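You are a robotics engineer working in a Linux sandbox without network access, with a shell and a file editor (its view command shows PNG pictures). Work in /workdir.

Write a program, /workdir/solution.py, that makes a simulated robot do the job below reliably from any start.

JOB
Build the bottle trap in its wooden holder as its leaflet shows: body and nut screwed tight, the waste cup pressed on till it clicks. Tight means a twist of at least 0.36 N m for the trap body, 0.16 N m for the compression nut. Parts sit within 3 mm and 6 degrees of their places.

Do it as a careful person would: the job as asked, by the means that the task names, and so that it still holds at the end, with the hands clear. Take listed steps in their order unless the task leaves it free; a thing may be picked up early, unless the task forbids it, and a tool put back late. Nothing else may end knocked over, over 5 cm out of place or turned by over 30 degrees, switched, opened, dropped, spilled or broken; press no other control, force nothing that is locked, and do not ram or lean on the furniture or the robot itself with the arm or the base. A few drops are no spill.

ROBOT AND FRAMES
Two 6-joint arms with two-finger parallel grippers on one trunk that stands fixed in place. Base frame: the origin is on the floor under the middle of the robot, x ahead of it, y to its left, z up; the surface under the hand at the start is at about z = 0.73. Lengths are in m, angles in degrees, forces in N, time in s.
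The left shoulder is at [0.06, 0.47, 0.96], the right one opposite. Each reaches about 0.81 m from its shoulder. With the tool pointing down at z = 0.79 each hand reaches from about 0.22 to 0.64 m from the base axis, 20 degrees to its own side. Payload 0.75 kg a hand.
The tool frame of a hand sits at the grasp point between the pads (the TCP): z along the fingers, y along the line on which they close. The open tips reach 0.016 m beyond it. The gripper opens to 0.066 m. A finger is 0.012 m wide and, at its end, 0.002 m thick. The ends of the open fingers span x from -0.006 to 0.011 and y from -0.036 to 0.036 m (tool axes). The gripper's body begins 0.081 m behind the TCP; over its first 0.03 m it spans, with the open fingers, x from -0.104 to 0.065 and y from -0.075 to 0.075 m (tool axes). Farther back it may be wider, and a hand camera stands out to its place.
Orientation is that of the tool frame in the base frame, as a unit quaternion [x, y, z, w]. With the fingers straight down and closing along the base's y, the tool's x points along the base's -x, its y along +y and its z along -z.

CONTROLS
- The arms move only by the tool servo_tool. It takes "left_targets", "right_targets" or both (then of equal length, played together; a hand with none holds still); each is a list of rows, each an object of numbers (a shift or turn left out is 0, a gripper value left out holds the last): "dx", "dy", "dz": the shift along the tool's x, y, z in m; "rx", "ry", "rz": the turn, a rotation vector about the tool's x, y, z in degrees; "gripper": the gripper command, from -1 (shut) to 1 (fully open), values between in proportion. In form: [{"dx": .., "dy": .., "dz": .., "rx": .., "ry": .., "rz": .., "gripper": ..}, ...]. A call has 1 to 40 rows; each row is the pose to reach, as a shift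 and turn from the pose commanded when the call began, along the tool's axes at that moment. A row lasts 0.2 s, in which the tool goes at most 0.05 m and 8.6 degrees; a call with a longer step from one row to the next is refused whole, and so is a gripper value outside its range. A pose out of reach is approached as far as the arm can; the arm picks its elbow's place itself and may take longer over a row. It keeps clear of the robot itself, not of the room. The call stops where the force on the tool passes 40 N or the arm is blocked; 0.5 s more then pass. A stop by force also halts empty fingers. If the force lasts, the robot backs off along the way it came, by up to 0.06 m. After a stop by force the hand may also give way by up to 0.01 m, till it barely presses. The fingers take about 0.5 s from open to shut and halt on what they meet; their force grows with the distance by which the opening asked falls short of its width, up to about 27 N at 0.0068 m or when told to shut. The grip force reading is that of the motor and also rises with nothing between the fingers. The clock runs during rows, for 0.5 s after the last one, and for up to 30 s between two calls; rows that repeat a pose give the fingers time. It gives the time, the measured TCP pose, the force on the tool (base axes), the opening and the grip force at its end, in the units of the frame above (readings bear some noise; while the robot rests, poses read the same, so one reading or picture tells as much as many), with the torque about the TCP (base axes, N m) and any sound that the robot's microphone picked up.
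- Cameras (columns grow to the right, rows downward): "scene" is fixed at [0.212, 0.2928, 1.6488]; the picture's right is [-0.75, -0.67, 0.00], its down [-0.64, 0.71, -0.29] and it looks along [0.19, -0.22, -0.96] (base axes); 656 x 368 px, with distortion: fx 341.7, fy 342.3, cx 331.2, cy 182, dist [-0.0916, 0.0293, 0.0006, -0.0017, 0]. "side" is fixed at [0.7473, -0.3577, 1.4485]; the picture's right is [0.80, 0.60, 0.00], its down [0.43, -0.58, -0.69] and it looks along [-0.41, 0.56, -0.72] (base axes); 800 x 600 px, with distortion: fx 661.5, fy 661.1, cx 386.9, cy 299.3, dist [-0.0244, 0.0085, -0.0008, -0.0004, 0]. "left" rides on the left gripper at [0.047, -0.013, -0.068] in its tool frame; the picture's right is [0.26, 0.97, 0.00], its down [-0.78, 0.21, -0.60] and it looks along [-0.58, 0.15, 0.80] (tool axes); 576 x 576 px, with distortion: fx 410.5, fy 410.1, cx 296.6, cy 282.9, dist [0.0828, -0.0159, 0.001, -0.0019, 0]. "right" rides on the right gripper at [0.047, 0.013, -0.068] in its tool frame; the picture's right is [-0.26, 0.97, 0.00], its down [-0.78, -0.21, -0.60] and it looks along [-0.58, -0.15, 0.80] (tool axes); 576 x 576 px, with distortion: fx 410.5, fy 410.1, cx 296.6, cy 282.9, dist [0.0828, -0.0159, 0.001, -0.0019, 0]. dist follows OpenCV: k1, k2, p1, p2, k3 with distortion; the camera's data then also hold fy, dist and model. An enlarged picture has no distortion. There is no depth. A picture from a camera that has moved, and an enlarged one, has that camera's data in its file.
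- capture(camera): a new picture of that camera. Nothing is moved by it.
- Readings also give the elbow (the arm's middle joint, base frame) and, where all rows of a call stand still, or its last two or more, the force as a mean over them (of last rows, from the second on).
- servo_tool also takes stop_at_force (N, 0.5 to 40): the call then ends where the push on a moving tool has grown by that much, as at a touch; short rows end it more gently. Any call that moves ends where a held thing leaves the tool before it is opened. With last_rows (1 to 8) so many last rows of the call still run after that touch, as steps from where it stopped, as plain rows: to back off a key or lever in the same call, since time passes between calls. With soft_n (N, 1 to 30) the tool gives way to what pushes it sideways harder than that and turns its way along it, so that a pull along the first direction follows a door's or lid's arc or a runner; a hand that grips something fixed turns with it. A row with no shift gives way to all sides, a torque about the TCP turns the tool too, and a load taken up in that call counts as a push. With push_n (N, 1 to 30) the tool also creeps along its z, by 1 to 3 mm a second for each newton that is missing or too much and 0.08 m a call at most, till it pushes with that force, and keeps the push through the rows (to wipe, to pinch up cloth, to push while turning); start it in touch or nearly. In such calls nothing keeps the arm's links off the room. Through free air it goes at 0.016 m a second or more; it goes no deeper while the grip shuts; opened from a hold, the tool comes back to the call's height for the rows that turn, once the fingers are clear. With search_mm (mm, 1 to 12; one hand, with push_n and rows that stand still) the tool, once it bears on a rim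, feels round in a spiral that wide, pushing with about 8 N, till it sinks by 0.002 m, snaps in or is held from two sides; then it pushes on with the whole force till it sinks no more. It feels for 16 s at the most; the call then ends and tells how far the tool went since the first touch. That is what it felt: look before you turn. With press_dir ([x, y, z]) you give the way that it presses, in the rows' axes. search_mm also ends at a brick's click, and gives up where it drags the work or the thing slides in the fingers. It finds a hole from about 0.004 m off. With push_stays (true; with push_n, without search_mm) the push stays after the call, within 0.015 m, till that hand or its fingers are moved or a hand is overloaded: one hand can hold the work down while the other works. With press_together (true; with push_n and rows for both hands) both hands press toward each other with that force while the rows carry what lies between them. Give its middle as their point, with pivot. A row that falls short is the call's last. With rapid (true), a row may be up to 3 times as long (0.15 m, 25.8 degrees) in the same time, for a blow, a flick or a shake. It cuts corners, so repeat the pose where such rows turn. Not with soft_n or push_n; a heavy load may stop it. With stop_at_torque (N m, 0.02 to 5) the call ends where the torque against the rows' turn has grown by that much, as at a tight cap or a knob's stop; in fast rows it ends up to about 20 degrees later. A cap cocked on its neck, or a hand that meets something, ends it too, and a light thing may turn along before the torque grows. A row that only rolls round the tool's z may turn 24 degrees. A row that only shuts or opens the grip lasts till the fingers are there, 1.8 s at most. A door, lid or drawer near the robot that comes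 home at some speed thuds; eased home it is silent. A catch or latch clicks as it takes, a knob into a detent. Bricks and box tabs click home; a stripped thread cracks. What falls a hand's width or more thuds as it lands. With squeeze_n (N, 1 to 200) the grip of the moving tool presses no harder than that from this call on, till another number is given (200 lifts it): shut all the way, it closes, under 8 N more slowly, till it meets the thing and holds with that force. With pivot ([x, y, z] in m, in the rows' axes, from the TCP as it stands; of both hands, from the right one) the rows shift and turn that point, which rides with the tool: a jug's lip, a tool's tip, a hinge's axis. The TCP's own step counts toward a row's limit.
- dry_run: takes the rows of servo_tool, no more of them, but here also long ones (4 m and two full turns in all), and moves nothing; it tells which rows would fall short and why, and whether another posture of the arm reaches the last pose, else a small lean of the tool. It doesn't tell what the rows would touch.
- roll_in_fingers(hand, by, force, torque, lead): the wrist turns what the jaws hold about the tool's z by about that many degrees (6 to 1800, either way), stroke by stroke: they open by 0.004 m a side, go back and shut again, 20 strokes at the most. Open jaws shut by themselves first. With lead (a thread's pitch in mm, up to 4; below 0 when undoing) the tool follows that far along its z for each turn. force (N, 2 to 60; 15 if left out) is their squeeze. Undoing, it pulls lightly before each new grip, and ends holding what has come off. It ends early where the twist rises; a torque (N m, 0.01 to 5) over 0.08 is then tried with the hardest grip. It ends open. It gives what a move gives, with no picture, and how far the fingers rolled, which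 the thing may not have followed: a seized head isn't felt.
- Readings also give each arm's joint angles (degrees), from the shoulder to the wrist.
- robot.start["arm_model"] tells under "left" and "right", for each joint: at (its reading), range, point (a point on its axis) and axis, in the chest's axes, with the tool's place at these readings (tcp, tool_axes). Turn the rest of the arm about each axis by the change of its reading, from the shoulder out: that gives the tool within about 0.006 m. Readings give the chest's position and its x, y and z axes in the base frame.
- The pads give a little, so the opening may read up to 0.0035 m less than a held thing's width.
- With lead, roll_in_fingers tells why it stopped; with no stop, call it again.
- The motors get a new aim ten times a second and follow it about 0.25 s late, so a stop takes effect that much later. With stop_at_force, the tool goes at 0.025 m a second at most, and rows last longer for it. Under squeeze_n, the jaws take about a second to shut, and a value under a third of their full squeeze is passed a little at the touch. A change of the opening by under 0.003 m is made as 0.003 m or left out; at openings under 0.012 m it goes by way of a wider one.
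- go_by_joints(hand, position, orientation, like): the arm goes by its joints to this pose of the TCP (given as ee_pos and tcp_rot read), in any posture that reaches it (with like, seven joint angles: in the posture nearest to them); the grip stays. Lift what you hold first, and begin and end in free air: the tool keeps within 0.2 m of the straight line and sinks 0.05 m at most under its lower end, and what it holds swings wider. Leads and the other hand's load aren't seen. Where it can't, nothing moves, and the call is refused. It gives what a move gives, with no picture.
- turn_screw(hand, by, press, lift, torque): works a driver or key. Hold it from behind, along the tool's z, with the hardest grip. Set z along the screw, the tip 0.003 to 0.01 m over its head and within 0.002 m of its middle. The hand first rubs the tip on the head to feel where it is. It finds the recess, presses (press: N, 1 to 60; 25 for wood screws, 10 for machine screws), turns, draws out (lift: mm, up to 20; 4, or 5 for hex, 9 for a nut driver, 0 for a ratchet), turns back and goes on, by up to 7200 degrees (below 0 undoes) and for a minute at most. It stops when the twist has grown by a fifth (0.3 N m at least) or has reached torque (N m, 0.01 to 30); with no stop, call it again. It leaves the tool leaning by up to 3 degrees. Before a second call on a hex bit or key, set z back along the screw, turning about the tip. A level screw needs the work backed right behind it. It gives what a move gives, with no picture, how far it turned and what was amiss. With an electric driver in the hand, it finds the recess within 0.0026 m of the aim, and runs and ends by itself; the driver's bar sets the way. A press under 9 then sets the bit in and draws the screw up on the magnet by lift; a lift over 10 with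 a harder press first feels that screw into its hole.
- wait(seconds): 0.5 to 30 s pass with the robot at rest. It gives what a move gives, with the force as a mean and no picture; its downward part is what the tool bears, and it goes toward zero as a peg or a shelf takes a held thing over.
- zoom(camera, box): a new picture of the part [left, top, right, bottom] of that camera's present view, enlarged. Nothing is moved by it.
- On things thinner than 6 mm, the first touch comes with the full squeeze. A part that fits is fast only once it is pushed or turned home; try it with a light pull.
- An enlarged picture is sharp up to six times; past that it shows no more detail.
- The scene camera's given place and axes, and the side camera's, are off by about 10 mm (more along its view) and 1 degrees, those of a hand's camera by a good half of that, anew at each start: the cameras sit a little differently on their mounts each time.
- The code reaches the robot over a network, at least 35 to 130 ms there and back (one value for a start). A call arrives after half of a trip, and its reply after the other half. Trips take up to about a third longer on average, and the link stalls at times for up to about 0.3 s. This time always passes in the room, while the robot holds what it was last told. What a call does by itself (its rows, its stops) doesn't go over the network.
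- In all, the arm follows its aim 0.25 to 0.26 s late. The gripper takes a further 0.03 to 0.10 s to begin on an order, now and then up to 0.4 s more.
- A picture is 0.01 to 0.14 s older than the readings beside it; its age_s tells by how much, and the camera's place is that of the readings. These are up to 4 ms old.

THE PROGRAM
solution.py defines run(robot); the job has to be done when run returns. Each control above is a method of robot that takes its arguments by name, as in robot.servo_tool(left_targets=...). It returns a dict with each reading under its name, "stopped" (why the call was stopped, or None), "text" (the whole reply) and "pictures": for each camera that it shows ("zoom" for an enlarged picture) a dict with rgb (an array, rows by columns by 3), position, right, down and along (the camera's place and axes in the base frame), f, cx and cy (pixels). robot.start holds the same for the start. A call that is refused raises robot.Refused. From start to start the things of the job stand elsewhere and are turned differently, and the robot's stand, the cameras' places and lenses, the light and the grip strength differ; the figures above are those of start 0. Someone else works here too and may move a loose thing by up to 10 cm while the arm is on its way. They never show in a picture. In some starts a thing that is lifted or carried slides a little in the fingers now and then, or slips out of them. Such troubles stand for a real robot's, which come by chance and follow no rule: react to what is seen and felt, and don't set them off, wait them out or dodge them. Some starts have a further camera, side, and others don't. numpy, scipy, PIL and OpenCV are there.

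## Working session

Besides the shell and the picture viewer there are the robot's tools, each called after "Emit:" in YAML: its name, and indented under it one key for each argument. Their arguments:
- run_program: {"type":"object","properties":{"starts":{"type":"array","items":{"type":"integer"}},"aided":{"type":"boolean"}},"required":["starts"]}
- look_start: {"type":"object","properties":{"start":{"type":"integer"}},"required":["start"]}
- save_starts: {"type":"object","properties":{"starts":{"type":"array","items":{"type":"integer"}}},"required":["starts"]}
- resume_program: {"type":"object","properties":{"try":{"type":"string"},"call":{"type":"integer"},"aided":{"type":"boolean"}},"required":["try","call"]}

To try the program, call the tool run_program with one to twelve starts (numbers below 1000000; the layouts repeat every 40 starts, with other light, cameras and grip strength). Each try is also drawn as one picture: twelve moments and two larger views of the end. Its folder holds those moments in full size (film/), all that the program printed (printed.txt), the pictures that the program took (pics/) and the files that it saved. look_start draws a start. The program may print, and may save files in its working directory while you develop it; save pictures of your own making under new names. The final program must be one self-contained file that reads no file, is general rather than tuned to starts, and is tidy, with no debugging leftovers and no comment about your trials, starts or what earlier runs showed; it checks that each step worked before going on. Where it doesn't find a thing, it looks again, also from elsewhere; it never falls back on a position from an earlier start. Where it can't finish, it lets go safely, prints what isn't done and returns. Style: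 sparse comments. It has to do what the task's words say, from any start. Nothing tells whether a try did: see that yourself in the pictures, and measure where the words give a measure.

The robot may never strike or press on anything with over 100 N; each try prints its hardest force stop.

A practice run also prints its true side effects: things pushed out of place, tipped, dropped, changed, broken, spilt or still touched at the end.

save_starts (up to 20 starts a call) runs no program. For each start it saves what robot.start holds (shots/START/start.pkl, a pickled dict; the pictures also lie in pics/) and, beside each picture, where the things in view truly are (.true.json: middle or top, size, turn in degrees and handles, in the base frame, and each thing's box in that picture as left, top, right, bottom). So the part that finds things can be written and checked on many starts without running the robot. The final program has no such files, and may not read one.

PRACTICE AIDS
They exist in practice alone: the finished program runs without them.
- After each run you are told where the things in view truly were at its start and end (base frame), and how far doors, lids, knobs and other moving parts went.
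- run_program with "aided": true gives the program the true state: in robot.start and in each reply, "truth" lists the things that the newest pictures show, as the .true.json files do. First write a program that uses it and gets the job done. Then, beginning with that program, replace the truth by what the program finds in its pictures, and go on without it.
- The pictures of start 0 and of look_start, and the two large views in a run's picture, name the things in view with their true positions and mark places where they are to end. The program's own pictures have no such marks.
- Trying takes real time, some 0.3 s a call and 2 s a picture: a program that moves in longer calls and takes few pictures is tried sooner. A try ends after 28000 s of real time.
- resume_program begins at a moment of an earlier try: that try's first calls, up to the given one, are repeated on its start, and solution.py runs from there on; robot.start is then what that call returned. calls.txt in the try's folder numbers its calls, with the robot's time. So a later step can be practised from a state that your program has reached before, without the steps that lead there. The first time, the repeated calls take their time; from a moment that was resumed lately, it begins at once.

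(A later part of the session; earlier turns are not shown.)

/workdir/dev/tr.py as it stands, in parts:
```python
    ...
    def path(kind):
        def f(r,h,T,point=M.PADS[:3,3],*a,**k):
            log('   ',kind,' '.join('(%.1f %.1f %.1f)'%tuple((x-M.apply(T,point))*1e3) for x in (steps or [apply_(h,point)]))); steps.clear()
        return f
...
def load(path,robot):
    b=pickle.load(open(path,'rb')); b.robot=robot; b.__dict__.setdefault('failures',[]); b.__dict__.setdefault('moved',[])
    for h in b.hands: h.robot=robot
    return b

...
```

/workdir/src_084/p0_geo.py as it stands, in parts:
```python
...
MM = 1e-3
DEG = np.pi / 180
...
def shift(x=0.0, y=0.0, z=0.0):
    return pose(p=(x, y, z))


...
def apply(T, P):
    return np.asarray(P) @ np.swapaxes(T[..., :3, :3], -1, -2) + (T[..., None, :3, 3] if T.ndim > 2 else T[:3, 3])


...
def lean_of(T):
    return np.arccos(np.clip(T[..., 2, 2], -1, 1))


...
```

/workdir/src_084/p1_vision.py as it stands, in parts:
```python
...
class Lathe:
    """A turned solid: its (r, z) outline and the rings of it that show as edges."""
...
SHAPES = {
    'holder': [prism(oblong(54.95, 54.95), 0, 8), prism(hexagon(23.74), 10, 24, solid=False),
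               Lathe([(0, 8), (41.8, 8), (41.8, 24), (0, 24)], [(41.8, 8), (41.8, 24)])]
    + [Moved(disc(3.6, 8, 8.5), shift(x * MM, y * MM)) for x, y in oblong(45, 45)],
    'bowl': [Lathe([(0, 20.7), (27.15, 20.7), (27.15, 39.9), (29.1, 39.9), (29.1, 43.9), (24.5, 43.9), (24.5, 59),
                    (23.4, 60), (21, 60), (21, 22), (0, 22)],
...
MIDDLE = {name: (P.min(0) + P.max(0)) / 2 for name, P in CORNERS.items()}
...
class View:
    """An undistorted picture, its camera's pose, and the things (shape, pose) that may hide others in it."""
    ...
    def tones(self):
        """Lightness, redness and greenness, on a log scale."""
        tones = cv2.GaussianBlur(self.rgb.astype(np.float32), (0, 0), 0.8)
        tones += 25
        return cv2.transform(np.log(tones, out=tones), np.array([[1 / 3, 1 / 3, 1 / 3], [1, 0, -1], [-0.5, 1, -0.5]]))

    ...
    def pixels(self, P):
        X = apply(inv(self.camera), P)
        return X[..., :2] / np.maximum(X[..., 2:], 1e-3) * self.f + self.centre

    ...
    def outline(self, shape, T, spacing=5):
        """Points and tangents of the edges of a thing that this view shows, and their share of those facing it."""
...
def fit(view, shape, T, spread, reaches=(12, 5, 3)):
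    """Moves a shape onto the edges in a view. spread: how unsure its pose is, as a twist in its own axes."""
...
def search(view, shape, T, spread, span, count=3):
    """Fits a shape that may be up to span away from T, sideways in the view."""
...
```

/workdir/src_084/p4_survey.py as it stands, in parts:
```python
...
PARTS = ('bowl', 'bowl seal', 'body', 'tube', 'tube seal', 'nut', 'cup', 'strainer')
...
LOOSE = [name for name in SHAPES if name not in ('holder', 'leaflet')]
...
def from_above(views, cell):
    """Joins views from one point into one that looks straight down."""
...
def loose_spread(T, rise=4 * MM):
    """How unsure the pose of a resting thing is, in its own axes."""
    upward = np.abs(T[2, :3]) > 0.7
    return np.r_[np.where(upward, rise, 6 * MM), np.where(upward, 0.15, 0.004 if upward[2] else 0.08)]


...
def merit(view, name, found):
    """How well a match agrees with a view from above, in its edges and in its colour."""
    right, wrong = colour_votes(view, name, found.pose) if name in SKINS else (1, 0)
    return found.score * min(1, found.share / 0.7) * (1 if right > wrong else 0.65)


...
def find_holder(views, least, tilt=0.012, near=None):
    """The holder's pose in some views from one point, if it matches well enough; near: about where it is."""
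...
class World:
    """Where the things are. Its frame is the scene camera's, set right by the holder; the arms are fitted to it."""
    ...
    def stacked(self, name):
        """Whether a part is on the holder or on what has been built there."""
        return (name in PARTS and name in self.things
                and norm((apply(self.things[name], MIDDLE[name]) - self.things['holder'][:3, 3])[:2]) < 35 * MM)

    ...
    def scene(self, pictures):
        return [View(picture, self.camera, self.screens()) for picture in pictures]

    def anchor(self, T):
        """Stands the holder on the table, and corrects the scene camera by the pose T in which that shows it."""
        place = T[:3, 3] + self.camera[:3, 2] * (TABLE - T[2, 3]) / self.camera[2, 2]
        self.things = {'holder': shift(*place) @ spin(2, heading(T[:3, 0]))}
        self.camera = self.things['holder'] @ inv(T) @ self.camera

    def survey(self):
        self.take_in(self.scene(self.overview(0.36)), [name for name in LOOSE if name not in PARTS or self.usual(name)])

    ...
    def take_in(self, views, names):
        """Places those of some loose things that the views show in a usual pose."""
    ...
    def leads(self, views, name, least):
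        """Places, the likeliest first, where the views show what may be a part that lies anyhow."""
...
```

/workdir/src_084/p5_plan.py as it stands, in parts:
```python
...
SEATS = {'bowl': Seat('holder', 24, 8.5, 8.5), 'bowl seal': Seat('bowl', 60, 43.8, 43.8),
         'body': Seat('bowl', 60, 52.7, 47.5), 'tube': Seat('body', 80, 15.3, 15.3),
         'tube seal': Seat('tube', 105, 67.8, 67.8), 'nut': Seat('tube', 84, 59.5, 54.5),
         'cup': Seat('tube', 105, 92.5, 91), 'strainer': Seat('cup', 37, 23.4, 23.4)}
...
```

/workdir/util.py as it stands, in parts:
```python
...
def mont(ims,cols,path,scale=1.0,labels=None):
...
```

```bash
cd /workdir && cat dev/drop.py; echo ------; cat dev/tr.py; echo ------; cat dev/sees.py; echo -----; ls runs/084_start29/pics | sed -n '1,3p'; ls runs/084_start29/pics | grep -c png; ls runs/084_start29/pics | grep png | awk -F_ '{print $1"_"$2}' | tail -90 | tr '\n' ' '; cat runs/084_start29/pics/$(ls runs/084_start29/pics | grep json | tail -1)
```

```text
import sys; sys.path[:0]=['/workdir/dev','/workdir/src']
import tr, p6_job as M, pickle
from p6_job import *
def run(robot):
    tr.install(M); robot=tr.Counted(robot); robot.calls=CALL
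    job=tr.load('/workdir/runs/CKPT.pkl',robot); rng=np.random.default_rng(SEED)
    def drop(spec):
        name,_,want=spec.partition(':')
        job.locate(name)
        cost,hand,hold,grasp=job.any_grasp(name)
        if want and lean_of(job.things[name])<0.5:
            def awkward(h): return 2+6*(job.things[name]@h.poses)[...,2,2]*(-1)+6
            cost,hand,hold,grasp=min((job.grasp_on(name,h,[awkward(h)]*2) for h in HOLDS[name]),key=lambda o:o[0])
        if cost==np.inf: tr.log('no grasp',name); return
        job.pick(name,hand,hold,grasp)
        spots=list(islice(job.free_spots(name),5)); best=(1e9,None)
        for _ in range(3000 if want else 200):
            p=spots[rng.integers(len(spots))][0]+(rng.uniform(0.04,0.08) if want else rng.uniform(0.07,0.13))*UP
            T=shift(*p)@pointing(rng.uniform(-3,3),rng.uniform(20,100 if want else 85)*DEG,rng.uniform(-3,3)); q=hand.joints_for(T)
            miss=abs(lean_of(T@hand.load[1])/DEG-float(want))+(p[2]-TABLE)*300 if want else 0
            if miss<best[0] and hand.reaches(q,8*DEG) and job.clearance(hand,q[None],OPEN,[name],hand.load)[0]>0.012: best=miss,q
        job.go(hand,best[1]); tr.log('DROP',name,'lean %.0f'%(lean_of(hand.tool@hand.load[1])/DEG))
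        hand.load=None; hand.grip(OPEN); job.park(); tr.truth(job,name)
        pickle.dump((name,job.overview(0.46),dict(job.things),job.camera,robot.capture(camera='scene').get('truth')),open('drops.pkl','ab'))
        job.locate(name); T=job.things[name]
        tr.log('FOUND',name,apply(T,MIDDLE[name])*1e3,'lean %.0f'%(lean_of(T)/DEG)); tr.truth(job,name)
    for name in NAMES:
        job.persist(2,drop,name)
    tr.ck('dropped',job)
    print('built' if all(job.persist(10,job.fit_part,name) for name in PARTS) else 'FAILED',job.fixed)
    job.persist(2,job.let_go); job.persist(2,job.park)
------
"""Development tracing: logs and annotated pictures."""
import sys,time,pickle,inspect as _i; sys.path[:0]=['/workdir/dev','/workdir/src','/workdir']
import numpy as np, cv2
np.set_printoptions(precision=1,suppress=True,linewidth=170)
LOG=[None]; CNT=[0]; T0=time.process_time()
def log(*a):
    if LOG[0] is None: LOG[0]=open('log.txt','w')
    print(*a,file=LOG[0],flush=True)
def install(M):
    MM,DEG,inv=M.MM,M.DEG,M.inv
    def f6(T): d=M.untwist(T); return np.r_[d[:3]*1e3,d[3:]/DEG]
    def draw(v,shape,T,tag):
        k=1.25; im=cv2.resize(v.rgb[...,::-1],None,fx=k,fy=k,interpolation=cv2.INTER_CUBIC)
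        for x,y in (v.pixels(v.outline(shape,T)[0])+0.5)*k-0.5: cv2.circle(im,(int(x*16),int(y*16)),14,(0,255,0),-1,cv2.LINE_AA,4)
        CNT[0]+=1; cv2.imwrite('d%03d_%s.jpg'%(CNT[0],tag.replace(' ','_')),im); return CNT[0]
    depth=[0]
    def wrap(cls,name,after=None,before=None):
        if not hasattr(cls,name): return
        f=getattr(cls,name)
        def g(s,*a,**k):
            if before: before(s,*a,**k)
            try: r=f(s,*a,**k)
            except M.Trouble as e:
                if not getattr(e,'told',0): log('   !! %s: %s'%(name,e)); e.told=1
                raise
            if after: after(r,s,*a,**k)
            return r
        setattr(cls,name,g)
    fits=[]; fit0=M.fit
    def fit(views,shape,T,spread,reaches=(12,5,3)):
        r=fit0(views,shape,T,spread,reaches); fits.append((views,shape,r)); del fits[:-900]; return r
    for m in list(sys.modules.values()):
        if getattr(m,'fit',None) is fit0: m.fit=fit
    B=M.Builder; see0=B.see
    def keep(v,name,caller,starts,a,T):
        names={id(sh):n for n,sh in M.SHAPES.items()}
        pickle.dump(dict(jpg=cv2.imencode('.jpg',v.rgb,[cv2.IMWRITE_JPEG_QUALITY,97])[1],camera=v.camera,f=v.f,centre=v.centre,backdrop=v.backdrop,screens=[(names.get(id(sh),sh),P) for sh,P in v.screens],name=name,caller=caller,starts=starts,args=a[:2],T=T,n=CNT[0]+1),open('sees.pkl','ab'))
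    fit1=fit
    def hover_fit(views,shape,T,*a,**k):
        r=fit1(views,shape,T,*a,**k)
        if sys._getframe(1).f_code.co_name=='hover': log('   neck d',f6(inv(T)@r.pose),'top',M.apply(r.pose,[0,0,shape[0].top])*1e3,'%.2f %d'%(r.score,r.count),'#%d'%draw(views,shape,r.pose,'neck'))
        return r
    M.fit=hover_fit
    def see(s,hand,name,starts,*a,**k):
        fits.clear(); caller=sys._getframe(1).f_code.co_name
        try: r=see0(s,hand,name,starts,*a,**k)
        except M.Trouble as e:
            v,sh,f=max(fits,key=lambda x:x[2].score); keep(v,name,caller,starts,a,None); log('  see FAIL',caller,name,'%.2f %d'%(f.score,f.count),'#%d'%draw(v,sh,f.pose,'fail_'+name)); raise
        f=[x[2] for x in fits if x[2].pose is r[0]]; f=f[0] if f else fits[-1][2]
        keep(r[1],name,caller,starts,a,r[0])
        log('  see',caller,name,'d',f6(inv(starts[0])@r[0]),'at',r[0][:3,3]*1e3,'lean %.1f'%(M.lean_of(r[0])/DEG),'%.2f %d sh %.2f'%(f.score,f.count,f.share),'#%d'%draw(r[1],M.SHAPES[name],r[0],caller+'_'+name),'col %d/%d'%M.colour_votes(r[1],name,r[0])); return r
    B.see=see
    now=lambda s:'t=%.0f c=%d'%(max(h.reply['time_s'] for h in s.hands),getattr(s.robot,'calls',0))
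    def desc(T): return 'lean %.0f'%(180-M.lean_of(T)/DEG)
    wrap(B,'check_load',after=lambda r,s,h,*a,**k:log('   load w %.1f'%(h.width*1e3),h.load[1][:3,3]*1e3,'yaw %.1f'%(M.heading((h.tool@h.load[1])[:3,0])/DEG)))
    wrap(B,'insert',before=lambda s,h:log('insert',h.load[0],now(s)))
    wrap(B,'set_down',before=lambda s,h:log('set down',h.load[0],now(s)))
    wrap(B,'inspect',after=lambda r,s,n,*a,**k:log('  inspect',n,np.array(s.seating(n)),now(s)))
    wrap(B,'fit_part',after=lambda r,s,n:ck(n,s))
    wrap(B,'prepare',after=lambda r,s:ck('cal',s))
    wrap(B,'let_go',before=lambda s:(ck('trouble%d'%s.robot.calls,s),log('let go',[h.load and h.load[0] for h in s.hands])))
    wrap(B,'seek',before=lambda s,n:log('seek',n,now(s)),after=lambda r,s,n:log('  sought',n,n in s.things,now(s)))
    wrap(M.Hand,'bear_down',after=lambda r,h,T,f:log('    bear',f,'%.1f'%r,h.miss(T,M.TIPS)*1e3))
    wrap(B,'slip_on',after=lambda r,s,h,tool,seat:log('  slip_on',r,h.miss(*tool(seat.mouth))*1e3,'lean %.1f'%(M.lean_of(h.tool@h.load[1])/DEG),'tips %.1f'%((M.apply(h.tool,[[-.0005,0,.016],[.0078,0,.016]])[:,2].min()-(h.tool@h.load[1])[2,3])*1e3)))
    wrap(B,'stroke',after=lambda r,s,n,*a,**k:log('  stroke',n,r[0].side,'%.0f'%(r[2]/DEG)))
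    wrap(B,'survey',after=lambda r,s:log('survey missing',set(M.PARTS)-set(s.things),now(s)))
    def cal(r,s,h):
        res=np.array([f6(inv(p)@h.tool_at(q)@h.camera@inv(sn)@p) for q,sn,p,w in h.sightings])
        log('calibrated',h.side,'rms',np.round(np.sqrt((res**2).mean(0))*10),'/10 off',h.error[:6]/DEG,'stand',h.error[9:12]*1e3,'%.1f'%(h.error[14]/DEG),'cam',h.error[15:18]*1e3,now(s))
    wrap(B,'calibrate',after=cal)
    wrap(B,'take',before=lambda s,n,h,hold,g:log('take',n,h.side,'w %.0f'%(hold.width*1e3),desc(s.things[n]@g),h.joints_for(s.things[n]@g)/DEG,now(s)))
    H=M.Hand; steps=[]
    def steer(r,h,T,p,*a,**k): steps.append(apply_(h,p))
    apply_=lambda h,p:M.apply(h.tool,p)
    wrap(H,'steer',after=steer)
    def path(kind):
        def f(r,h,T,point=M.PADS[:3,3],*a,**k):
            log('   ',kind,' '.join('(%.1f %.1f %.1f)'%tuple((x-M.apply(T,point))*1e3) for x in (steps or [apply_(h,point)]))); steps.clear()
        return f
    wrap(H,'settle',after=path('settle')); wrap(H,'lower',after=path('lower'))
    tw=[]
    def twist(r,h): tw.append('%.2f'%r)
    wrap(H,'twist',after=twist)
    def wind(r,h,*a,**k): log('    wind',np.array(r[0]/DEG),'torques',' '.join(tw),'w %.1f'%(h.width*1e3),'F',np.array(h.reply[h.side+'_wrist_force'])); tw.clear()
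    wrap(H,'wind',after=wind)
    wrap(H,'grip',after=lambda r,h,w,*a,**k:log('    grip %.1f -> %.1f %.0fN'%(w*1e3,h.width*1e3,h.reply[h.side+'_gripper_force'])))
    known=('arm_model','stopped','text','time_s','pictures','truth','chest position','chest axes')
    def read(r,h,reply):
        extra={k:v for k,v in reply.items() if k not in known and not k.startswith(('stops so','stopped in')) and not k.startswith(('left_','right_')) and 'joints allow' not in k}
        if extra or reply['stopped']: log('    reply',reply['stopped'],extra)
    wrap(M.Arm,'read',after=read)
    send0=M.Arm.send
    def send(h,aims,grip=None):
        q0,a0=h.q.copy(),h.aim.copy(); f=sys._getframe(1); names=[]
        while f and len(names)<4:
            if f.f_code.co_name!='g': names.append(f.f_code.co_name)
            f=f.f_back
        send0(h,aims,grip)
        pickle.dump(dict(side=h.side,q0=q0,a0=a0,aims=np.array(aims),q=h.q.copy(),trim=np.array(h.trim),load=h.load and h.load[0],w=h.width,by=names,F=h.reply[h.side+'_wrist_force'],Tq=h.reply[h.side+'_torque']),open('moves.pkl','ab'))
    M.Arm.send=send
class Counted:
    def __init__(s,r): s.r=r; s.calls=0
    def __getattr__(s,k):
        f=getattr(s.r,k)
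        if k in('start','Refused'): return f
        def g(**a): s.calls+=1; return f(**a)
        return g
def ck(name,b):
    r=b.robot; b.robot=None
    for h in b.hands: h.robot=None
    pickle.dump(b,open(name+'.pkl','wb')); b.robot=r
    for h in b.hands: h.robot=r
    log('checkpoint',name,'call',r.calls)
def load(path,robot):
    b=pickle.load(open(path,'rb')); b.robot=robot; b.__dict__.setdefault('failures',[]); b.__dict__.setdefault('moved',[])
    for h in b.hands: h.robot=robot
    return b

NAMES={'trap bowl':'bowl','trap body':'body','inlet tube':'tube','compression nut':'nut','waste cup':'cup','basket strainer':'strainer'}
def truth(b,*names):
    r=b.robot.capture(camera='scene')
    for t in r.get('truth',[]):
        if NAMES.get(t['name'],t['name']) in names: log('   TRUE',t['name'],t['centre'],'yaw',t['yaw'],'tilt',t['tilt'],t['foot_top_z'])
------
import sys,pickle,time; sys.path[:0]=['/workdir/dev','/workdir/src']
from p6_job import *
from dbg import *
def records(run,file='sees.pkl'):
    with open(f'/workdir/runs/{run}/{file}','rb') as f:
        while True:
            try: yield pickle.load(f)
            except EOFError: return
def view_of(r):
    C=r['camera']; v=View(dict(rgb=cv2.imdecode(r['jpg'],1),position=C[:3,3],right=C[:3,0],down=C[:3,1],along=C[:3,2],f=r['f'],cx=r['centre'][0],cy=r['centre'][1]),screens=[(SHAPES[s] if isinstance(s,str) else s,P) for s,P in r['screens']])
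    v.backdrop=r['backdrop']; return v
-----
000_left.json
000_left.png
000_right.json
347
633_zoom.png 634_zoom.png 635_zoom.png 636_zoom.png 637_zoom.png 638_zoom.png 641_zoom.png 644_zoom.png 652_zoom.png 655_zoom.png 671_zoom.png 675_zoom.png 678_zoom.png 801_zoom.png 804_zoom.png 807_zoom.png 824_zoom.png 828_zoom.png 829_zoom.png 830_zoom.png 831_zoom.png 832_zoom.png 833_zoom.png 834_zoom.png 835_zoom.png 836_zoom.png 837_zoom.png 838_zoom.png 839_zoom.png 840_zoom.png 841_zoom.png 842_zoom.png 845_zoom.png 848_zoom.png 863_zoom.png 866_zoom.png 882_zoom.png 906_zoom.png 909_zoom.png 910_zoom.png 911_zoom.png 912_zoom.png 913_zoom.png 914_zoom.png 915_zoom.png 916_zoom.png 917_zoom.png 918_zoom.png 919_zoom.png 920_zoom.png 921_zoom.png 922_zoom.png 923_zoom.png 926_zoom.png 929_zoom.png 938_zoom.png 946_zoom.png 947_zoom.png 948_zoom.png 949_zoom.png 950_zoom.png 951_zoom.png 952_zoom.png 953_zoom.png 954_zoom.png 955_zoom.png 956_zoom.png 957_zoom.png 958_zoom.png 959_zoom.png 960_zoom.png 961_zoom.png 962_zoom.png 963_zoom.png 964_zoom.png 965_zoom.png 966_zoom.png 967_zoom.png 968_zoom.png 969_zoom.png 970_zoom.png 971_zoom.png 972_zoom.png 973_zoom.png 974_zoom.png 975_zoom.png 978_zoom.png 981_zoom.png 984_zoom.png 992_zoom.png {"position": [0.3045, 0.0893, 0.853], "right": [0.674, 0.6752, 0.2997], "down": [0.2202, -0.571, 0.791], "along": [0.7051, -0.4672, -0.5334], "f": 788.8, "cx": 186.6, "cy": 430.3, "age_s": 0.03}
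```

```bash
cd /workdir && cat > t58.py <<'E'
import sys,glob,json,re; sys.path[:0]=['dev','src']
from p6_job import *
np.set_printoptions(precision=1,suppress=True,linewidth=170)
run=sys.argv[1]
def pic(f):
    d=json.load(open(f[:-4]+'.json')); d['rgb']=cv2.imread(f)[...,::-1].copy(); return d
files=sorted(glob.glob(f'runs/{run}/pics/*_zoom.png'),key=lambda f:int(f.split('/')[-1].split('_')[0]))
start=pic(f'runs/{run}/pics/000_scene.png')
groups=[]; last=-5
for f in files:
    n=int(f.split('/')[-1].split('_')[0]); d=json.load(open(f[:-4]+'.json'))
    if norm(np.array(d['position'])-start['position'])<0.002:
        box=(d['cx'],d['cy'])
        if n!=last+1 or groups[-1][-1][2][0]<box[0]-1: groups.append([])
        groups[-1].append((n,f,box)); last=n
if __name__=='__main__':
    for g in groups: print(g[0][0],g[-1][0],len(g))
E
python t58.py 084_start29; grep -n "" runs/084_start29/calls.txt | sed -n '895,912p'
```

```text
7 7 1
8 15 8
16 18 3
19 19 1
20 20 1
103 103 1
104 110 7
112 112 1
113 116 4
117 117 1
118 118 1
163 163 1
164 171 8
172 175 4
176 176 1
177 177 1
229 229 1
230 237 8
238 241 4
242 242 1
243 243 1
484 484 1
485 492 8
493 496 4
497 497 1
498 498 1
554 554 1
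555 562 8
563 566 4
567 567 1
568 568 1
624 624 1
625 632 8
633 636 4
637 637 1
638 638 1
828 828 1
829 836 8
837 840 4
841 841 1
842 842 1
909 909 1
910 917 8
918 921 4
922 922 1
923 923 1
946 946 1
947 954 8
955 958 4
959 959 1
960 960 1
961 961 1
962 969 8
970 973 4
974 974 1
975 975 1
1005 1005 1
1006 1013 8
1014 1017 4
1018 1018 1
1019 1019 1
1020 1020 1
1021 1028 8
1029 1032 4
1033 1033 1
1034 1034 1
1065 1065 1
1066 1073 8
1074 1077 4
1078 1078 1
1079 1079 1
1080 1080 1
1081 1088 8
1089 1092 4
1093 1093 1
1094 1094 1
895:895 1289.1 s zoom
896:896 1289.2 s zoom
897:897 1289.2 s zoom
898:898 1289.3 s zoom
899:899 1289.4 s zoom
900:900 1289.5 s zoom
901:901 1289.5 s zoom
902:902 1290.3 s zoom
903:903 1290.3 s zoom
904:904 1290.4 s zoom
905:905 1290.5 s zoom
906:906 1290.6 s zoom
907:907 1290.7 s zoom
908:908 1290.7 s zoom
909:909 1290.8 s zoom
910:910 1290.9 s zoom
911:911 1291.0 s zoom
912:912 1291.0 s zoom
```

```bash
cd /workdir && cat > t58.py <<'E'
import sys,glob,json,re; sys.path[:0]=['dev','src']
from p6_job import *
np.set_printoptions(precision=1,suppress=True,linewidth=170)
run='084_start29'
def pic(f):
    d=json.load(open(f[:-4]+'.json')); d['rgb']=cv2.imread(f)[...,::-1].copy(); return d
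def tiles(a,b):
    out=[]
    for n in range(a,b+1):
        for f in glob.glob(f'runs/{run}/pics/%03d_zoom.png'%n): out.append(pic(f))
    return out
class R: start=dict(pictures=dict(scene=pic(f'runs/{run}/pics/000_scene.png')))
def show(w): print({n:(apply(T,MIDDLE[n])*1e3).round().tolist() for n,T in w.things.items() if not w.stacked(n) and n!='leaflet'})
w=World(R); p=tiles(7,20); w.anchor(find_holder(w.scene(p),0.55)); w.take_in(w.scene(p),LOOSE); show(w)
z=0
for n in PARTS[:-1]:
    w.things[n]=w.things[SEATS[n].on]@shift(z=SEATS[n].home*MM)
del w.things['strainer']
ims=[]
for a,b in ((828,842),(909,923),(946,960),(961,975),(1005,1019),(1065,1079),(1080,1094)):
    p=tiles(a,b); w.overview=lambda x:p
    w.survey(); print(a); show(w)
    v=w.scene(p); fine=from_above(v,.6*MM)
    print('  leads',[(apply(T,MIDDLE['strainer'])*1e3).round().tolist()+[round(lean_of(T)/DEG)] for T in islice(w.leads(v,'strainer',0.36),5)])
    ims.append(fine.rgb[...,::-1])
from dbg import mont
mont([ims[1],ims[3],ims[-1]],2,'v/a.png',0.55)
E
python t58.py
```

```text
{'holder': [444.0, 71.0, 742.0], 'tube stand': [538.0, -52.0, 747.0], 'seal rest': [268.0, 84.0, 737.0], 'tube seal': [263.0, 39.0, 747.0], 'bowl seal': [272.0, 119.0, 746.0], 'strainer': [336.0, 305.0, 744.0], 'nut': [302.0, -65.0, 742.0], 'cup': [395.0, -53.0, 750.0], 'tube': [495.0, -137.0, 783.0], 'bowl': [569.0, 105.0, 760.0], 'body': [535.0, 279.0, 757.0], 'tank cap': [567.0, 394.0, 739.0], 'drip dish': [397.0, 392.0, 738.0], 'bristle head': [492.0, 394.0, 750.0], 'soap tank': [311.0, 387.0, 753.0]}
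828
{'holder': [444.0, 71.0, 742.0], 'tube stand': [538.0, -52.0, 747.0], 'seal rest': [268.0, 83.0, 737.0], 'tank cap': [567.0, 395.0, 739.0], 'drip dish': [397.0, 392.0, 738.0], 'bristle head': [492.0, 394.0, 750.0], 'soap tank': [334.0, 295.0, 753.0]}
  leads [[403.0, -53.0, 756.0, 65], [313.0, 393.0, 751.0, 20], [198.0, -28.0, 754.0, 85]]
909
{'holder': [444.0, 71.0, 742.0], 'tube stand': [538.0, -52.0, 747.0], 'seal rest': [268.0, 83.0, 737.0], 'tank cap': [567.0, 395.0, 739.0], 'drip dish': [397.0, 392.0, 738.0], 'bristle head': [492.0, 394.0, 750.0], 'soap tank': [334.0, 295.0, 753.0]}
  leads [[309.0, 375.0, 744.0, 132]]
946
{'holder': [444.0, 71.0, 742.0], 'tube stand': [538.0, -52.0, 747.0], 'seal rest': [268.0, 83.0, 737.0], 'tank cap': [567.0, 395.0, 739.0], 'drip dish': [397.0, 392.0, 738.0], 'bristle head': [492.0, 394.0, 750.0], 'soap tank': [311.0, 387.0, 753.0]}
  leads [[369.0, 26.0, 744.0, 131], [198.0, -27.0, 754.0, 85]]
961
{'holder': [444.0, 71.0, 742.0], 'tube stand': [538.0, -52.0, 747.0], 'seal rest': [268.0, 83.0, 737.0], 'tank cap': [567.0, 394.0, 739.0], 'drip dish': [397.0, 392.0, 738.0], 'bristle head': [492.0, 394.0, 750.0], 'soap tank': [311.0, 387.0, 753.0]}
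  leads [[369.0, 26.0, 744.0, 131]]
1005
{'holder': [444.0, 71.0, 742.0], 'tube stand': [538.0, -52.0, 747.0], 'seal rest': [268.0, 83.0, 738.0], 'tank cap': [567.0, 395.0, 739.0], 'drip dish': [397.0, 392.0, 738.0], 'bristle head': [492.0, 394.0, 750.0], 'soap tank': [311.0, 387.0, 753.0]}
  leads [[405.0, 221.0, 744.0, 132]]
1065
{'holder': [444.0, 71.0, 742.0], 'tube stand': [538.0, -52.0, 747.0], 'seal rest': [268.0, 83.0, 738.0], 'tank cap': [567.0, 395.0, 739.0], 'drip dish': [397.0, 392.0, 738.0], 'bristle head': [492.0, 394.0, 750.0], 'soap tank': [454.0, 261.0, 753.0]}
  leads [[309.0, 375.0, 744.0, 132], [198.0, -30.0, 755.0, 84]]
1080
{'holder': [444.0, 71.0, 742.0], 'tube stand': [538.0, -52.0, 748.0], 'seal rest': [268.0, 83.0, 738.0], 'tank cap': [567.0, 394.0, 739.0], 'drip dish': [397.0, 392.0, 738.0], 'bristle head': [492.0, 394.0, 750.0], 'soap tank': [454.0, 261.0, 753.0]}
  leads [[312.0, 393.0, 751.0, 20], [198.0, -40.0, 755.0, 83]]
```

View /workdir/v/a.png

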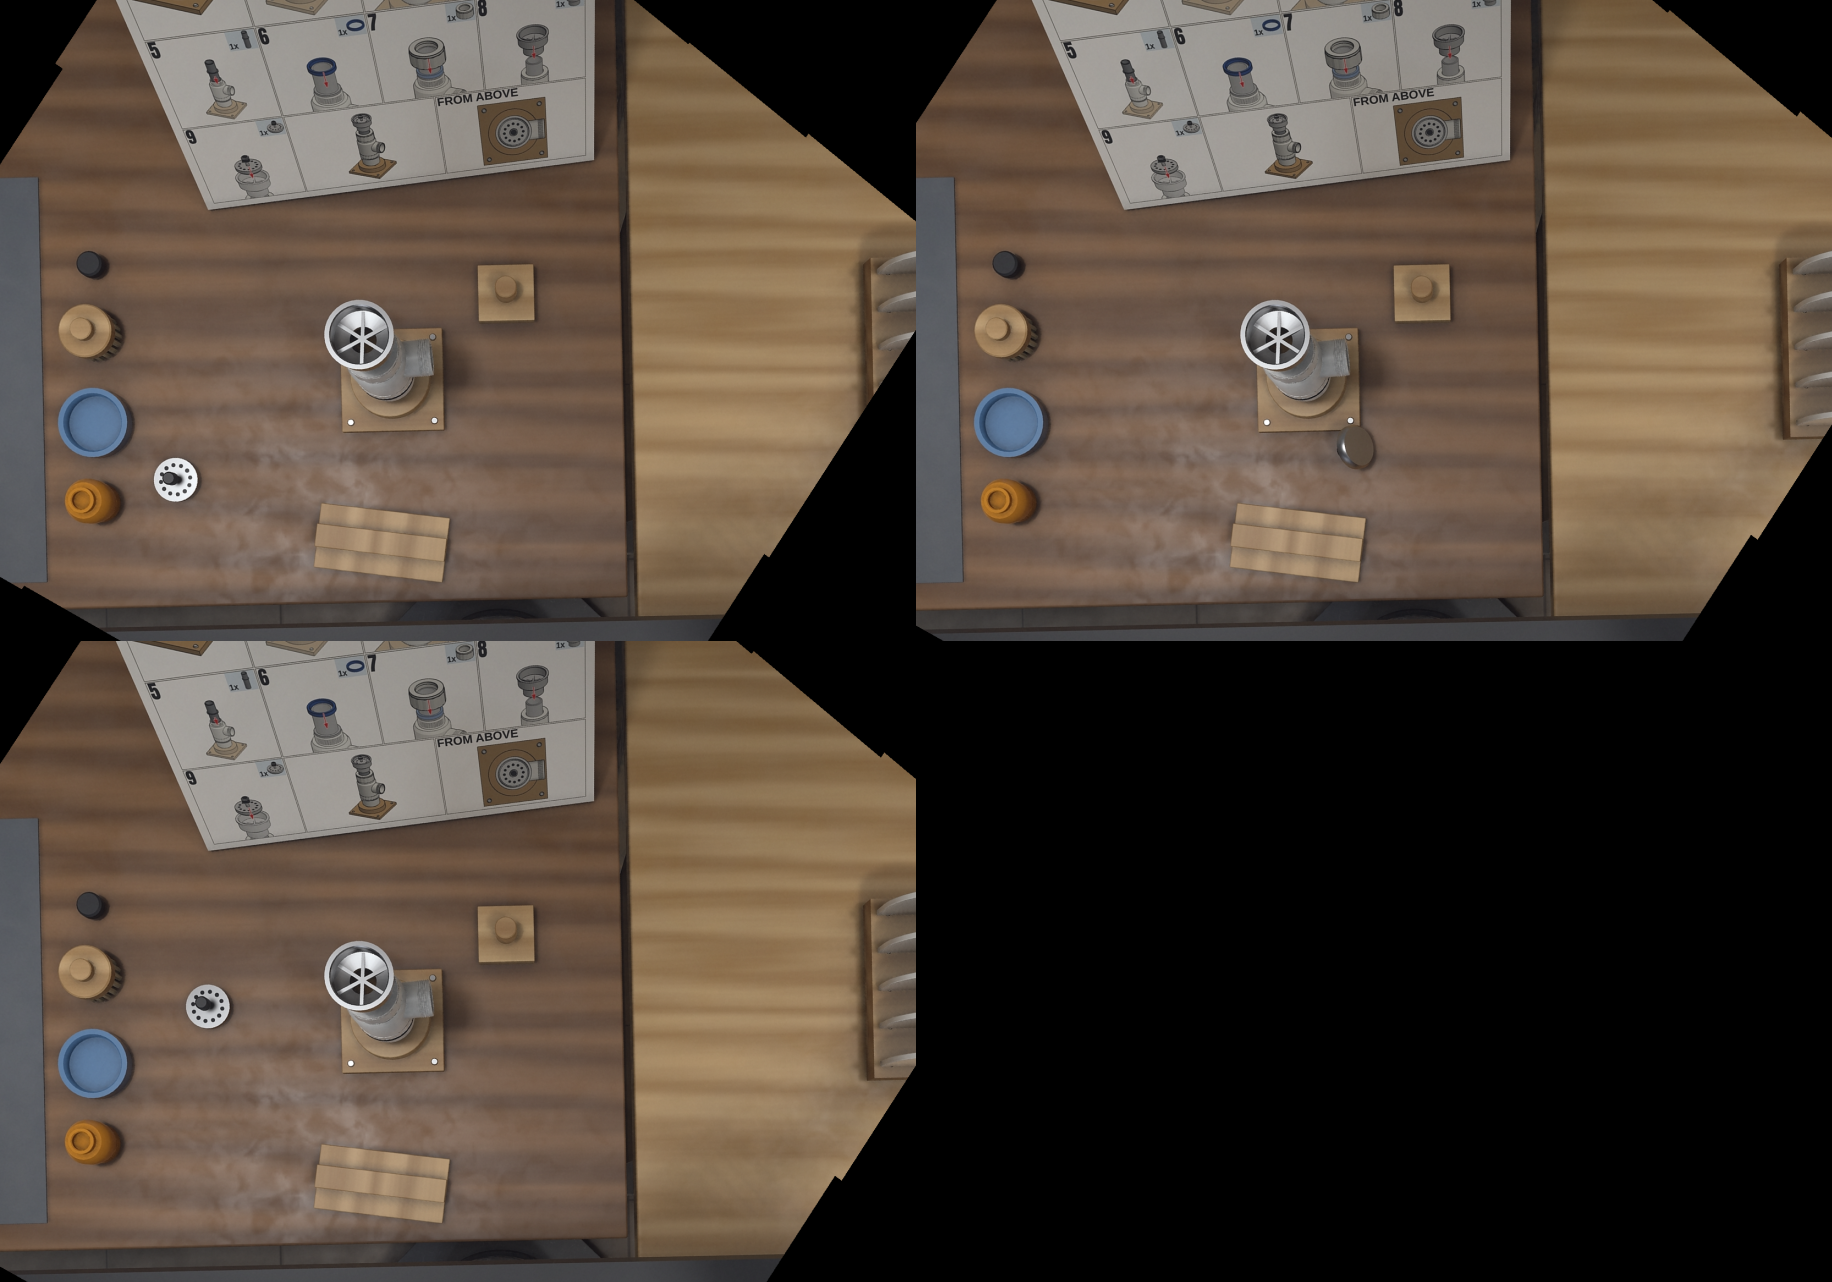

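```bash
cd /workdir && cat > t59.py <<'E'
import sys,pickle,time; sys.path[:0]=['/workdir/dev','/workdir/src']
from p4_survey import *
np.set_printoptions(precision=2,suppress=True,linewidth=170)
class R: pass
for s in range(10):
    out,r,st=pickle.load(open(f'runs/033_start{s}/tiles.pkl','rb')); pics=[z for b,z in out]
    R.start=st; w=World(R); w.overview=lambda x:pics
    w.anchor(find_holder(w.scene(pics),0.55)); w.take_in(w.scene(pics),LOOSE)
    views=[View(p,w.camera) for p in pics]; fine=from_above(views,.6*MM); o=[]
    for n in ('soap tank','tank cap','drip dish','bristle head','seal rest','tube stand'):
        T=w.things[n]; o.append('%.2f'%merit(fine,n,fit(fine,SHAPES[n],T,loose_spread(T),(8,4,3))))
    a=np.arange(24)*np.pi/12; P=apply(w.things['soap tank'],np.c_[18*np.cos(a),18*np.sin(a),0*a+40]*MM)
    x,y=fine.pixels(P).round().astype(int).T; t=fine.tones[y,x]-fine.backdrop
    print(s,o,np.percentile(t[:,0],[5,50,95]),np.percentile(t[:,1],[5,50,95]))
E
python t59.py; cat t43.py
```

```text
0 ['0.81', '0.92', '0.88', '0.89', '0.93', '0.86'] [0.48 0.56 0.65] [-0.27 -0.19 -0.09]
1 ['0.92', '0.93', '0.88', '0.88', '0.90', '0.85'] [-1.46  0.86  0.88] [-0.36 -0.34 -0.28]
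2 ['0.71', '0.87', '0.89', '0.85', '0.89', '0.88'] [-0.18  0.08  0.12] [0.7  0.81 0.86]
3 ['0.63', '0.89', '0.89', '0.83', '0.82', '0.90'] [-0.11  0.05  0.11] [0.73 0.8  0.85]
4 ['0.76', '0.75', '0.89', '0.82', '0.89', '0.87'] [0.27 0.36 0.47] [0.14 0.24 0.3 ]
5 ['0.69', '0.86', '0.89', '0.84', '0.87', '0.91'] [-0.16  0.07  0.14] [0.49 0.57 0.75]
6 ['0.64', '0.88', '0.90', '0.80', '0.89', '0.84'] [-0.19  0.02  0.13] [0.74 0.8  0.84]
7 ['0.77', '0.89', '0.88', '0.87', '0.93', '0.90'] [0.09 0.26 0.33] [0.27 0.37 0.5 ]
8 ['0.77', '0.90', '0.88', '0.87', '0.90', '0.90'] [0.19 0.33 0.44] [-0.02  0.09  0.16]
9 ['0.77', '0.89', '0.88', '0.88', '0.91', '0.92'] [0.02 0.21 0.3 ] [0.16 0.25 0.4 ]
import sys,glob,time; sys.path[:0]=['dev','src']
from sees import *
names=sys.argv[1].split(',')
for d in sorted(glob.glob('runs/%s*/sees.pkl'%sys.argv[2])):
    run=d.split('/')[1]; o=[]
    for r in records(run):
        if r['name'] not in names or r['T'] is None: continue
        st=r['starts']; st=[st[0]]+[S for S in st[1:] if r['name']!='body' or r['caller']=='examine' or abs(heading((inv(st[0])@S)[:3,0]))<0.1]
        sp=np.array(r['args'][0],float); sp[5]=1e-4
        T,w=identify(view_of(r),r['name'],st,sp,r['args'][1],42 if r['caller'][:2] in('ex','in') else 6); d=f6(inv(r['T'])@T)
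        o.append('%s %.2f %.1f %.0f/%.0f'%(r['caller'][:2],w,norm(d[:3]),heading((inv(st[0])@T)[:3,0])/DEG,heading((inv(st[0])@r['T'])[:3,0])/DEG))
    if o: print(run,' | '.join(o))
```

```bash
cd /workdir && cat > t60.py <<'E'
import sys,pickle,time,glob,json; sys.path[:0]=['/workdir/dev','/workdir/src']
from p4_survey import *
from dbg import mont
np.set_printoptions(precision=2,suppress=True,linewidth=170)
O=[(0, 0), (23.5, 0), (23.5, 36), (20, 40), (13.3, 40), (13.3, 46), (9.5, 46), (9.5, 41), (0, 41)]
V=[SHAPES['soap tank'],[Lathe(O,[(23.5,0),(23.5, 36), (13.3, 46), (9.5, 46)])],[Lathe(O,[(23.5,0),(20,40), (13.3, 46), (9.5, 46)])],[Lathe(O,[(23.5,0), (13.3, 46), (9.5, 46)])]]
def pic(f):
    d=json.load(open(f[:-4]+'.json')); d['rgb']=cv2.imread(f)[...,::-1].copy(); return d
class R: pass
ims=[]
for s in list(range(10))+list(range(20,30)):
    if s<10:
        out,r,st=pickle.load(open(f'runs/033_start{s}/tiles.pkl','rb')); pics=[z for b,z in out]
    else:
        st=dict(pictures=dict(scene=pic(f'runs/084_start{s}/pics/000_scene.png')))
        pics=[pic(f) for f in sorted(glob.glob(f'runs/084_start{s}/pics/0[0-3]?_zoom.png'))]; pics=[p for p in pics if norm(np.array(p['position'])-st['pictures']['scene']['position'])<.002]
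    R.start=st; w=World(R); w.overview=lambda x:pics
    w.anchor(find_holder(w.scene(pics),0.55)); w.take_in(w.scene(pics),LOOSE)
    views=[View(p,w.camera) for p in pics]; fine=from_above(views,.6*MM); o=[]
    n='soap tank'
    if n not in w.things: print(s,'none'); continue
    T=w.things[n]; S=w.things['strainer']
    for sh in V:
        f=fit(fine,sh,T,loose_spread(T),(8,4,3)); g=search(fine,sh,S,loose_spread(S,6*MM),0.012)
        o.append('%.2f/%.2f'%(merit(fine,n,f),merit(fine,n,g)))
    x,y=fine.pixels(apply(T,MIDDLE[n])).astype(int); im=cv2.resize(np.pad(fine.rgb,((60,60),(60,60),(0,0)))[y:y+120,x:x+120,::-1],None,fx=3,fy=3,interpolation=cv2.INTER_CUBIC)
    f=fit(fine,V[1],T,loose_spread(T),(8,4,3))
    for u,v in (fine.pixels(fine.outline(V[1],f.pose)[0])-[x-60,y-60]+.5)*3-.5: cv2.circle(im,(int(u),int(v)),1,(0,255,0),-1)
    ims.append(im); print(s,o,flush=True)
mont(ims,5,'v/a.png',1)
E
python t60.py
```

```text
0 ['0.81/0.58', '0.76/0.51', '0.74/0.49', '0.72/0.62']
1 ['0.92/0.62', '0.86/0.62', '0.79/0.53', '0.89/0.63']
2 ['0.71/0.68', '0.73/0.59', '0.66/0.40', '0.69/0.48']
3 ['0.63/0.64', '0.65/0.54', '0.65/0.42', '0.69/0.52']
4 ['0.76/0.69', '0.71/0.67', '0.62/0.43', '0.69/0.47']
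5 ['0.69/0.58', '0.68/0.51', '0.61/0.44', '0.66/0.54']
6 ['0.64/0.67', '0.66/0.57', '0.68/0.39', '0.69/0.49']
7 ['0.77/0.59', '0.74/0.53', '0.66/0.54', '0.70/0.63']
8 ['0.77/0.71', '0.74/0.74', '0.66/0.39', '0.71/0.61']
9 ['0.77/0.60', '0.72/0.53', '0.65/0.56', '0.70/0.66']
20 ['0.64/0.64', '0.66/0.54', '0.69/0.45', '0.68/0.53']
21 ['0.86/0.62', '0.79/0.59', '0.77/0.53', '0.86/0.62']
22 ['0.74/0.57', '0.74/0.51', '0.66/0.44', '0.71/0.58']
23 ['0.69/0.69', '0.71/0.59', '0.60/0.39', '0.67/0.47']
24 ['0.67/0.66', '0.71/0.58', '0.58/0.43', '0.65/0.54']
25 ['0.64/0.63', '0.64/0.56', '0.72/0.43', '0.71/0.55']
26 ['0.70/0.65', '0.67/0.59', '0.64/0.48', '0.72/0.63']
27 ['0.68/0.65', '0.68/0.56', '0.71/0.45', '0.72/0.59']
28 ['0.65/0.63', '0.65/0.54', '0.68/0.42', '0.69/0.52']
29 ['0.65/0.67', '0.67/0.57', '0.70/0.41', '0.70/0.56']
```

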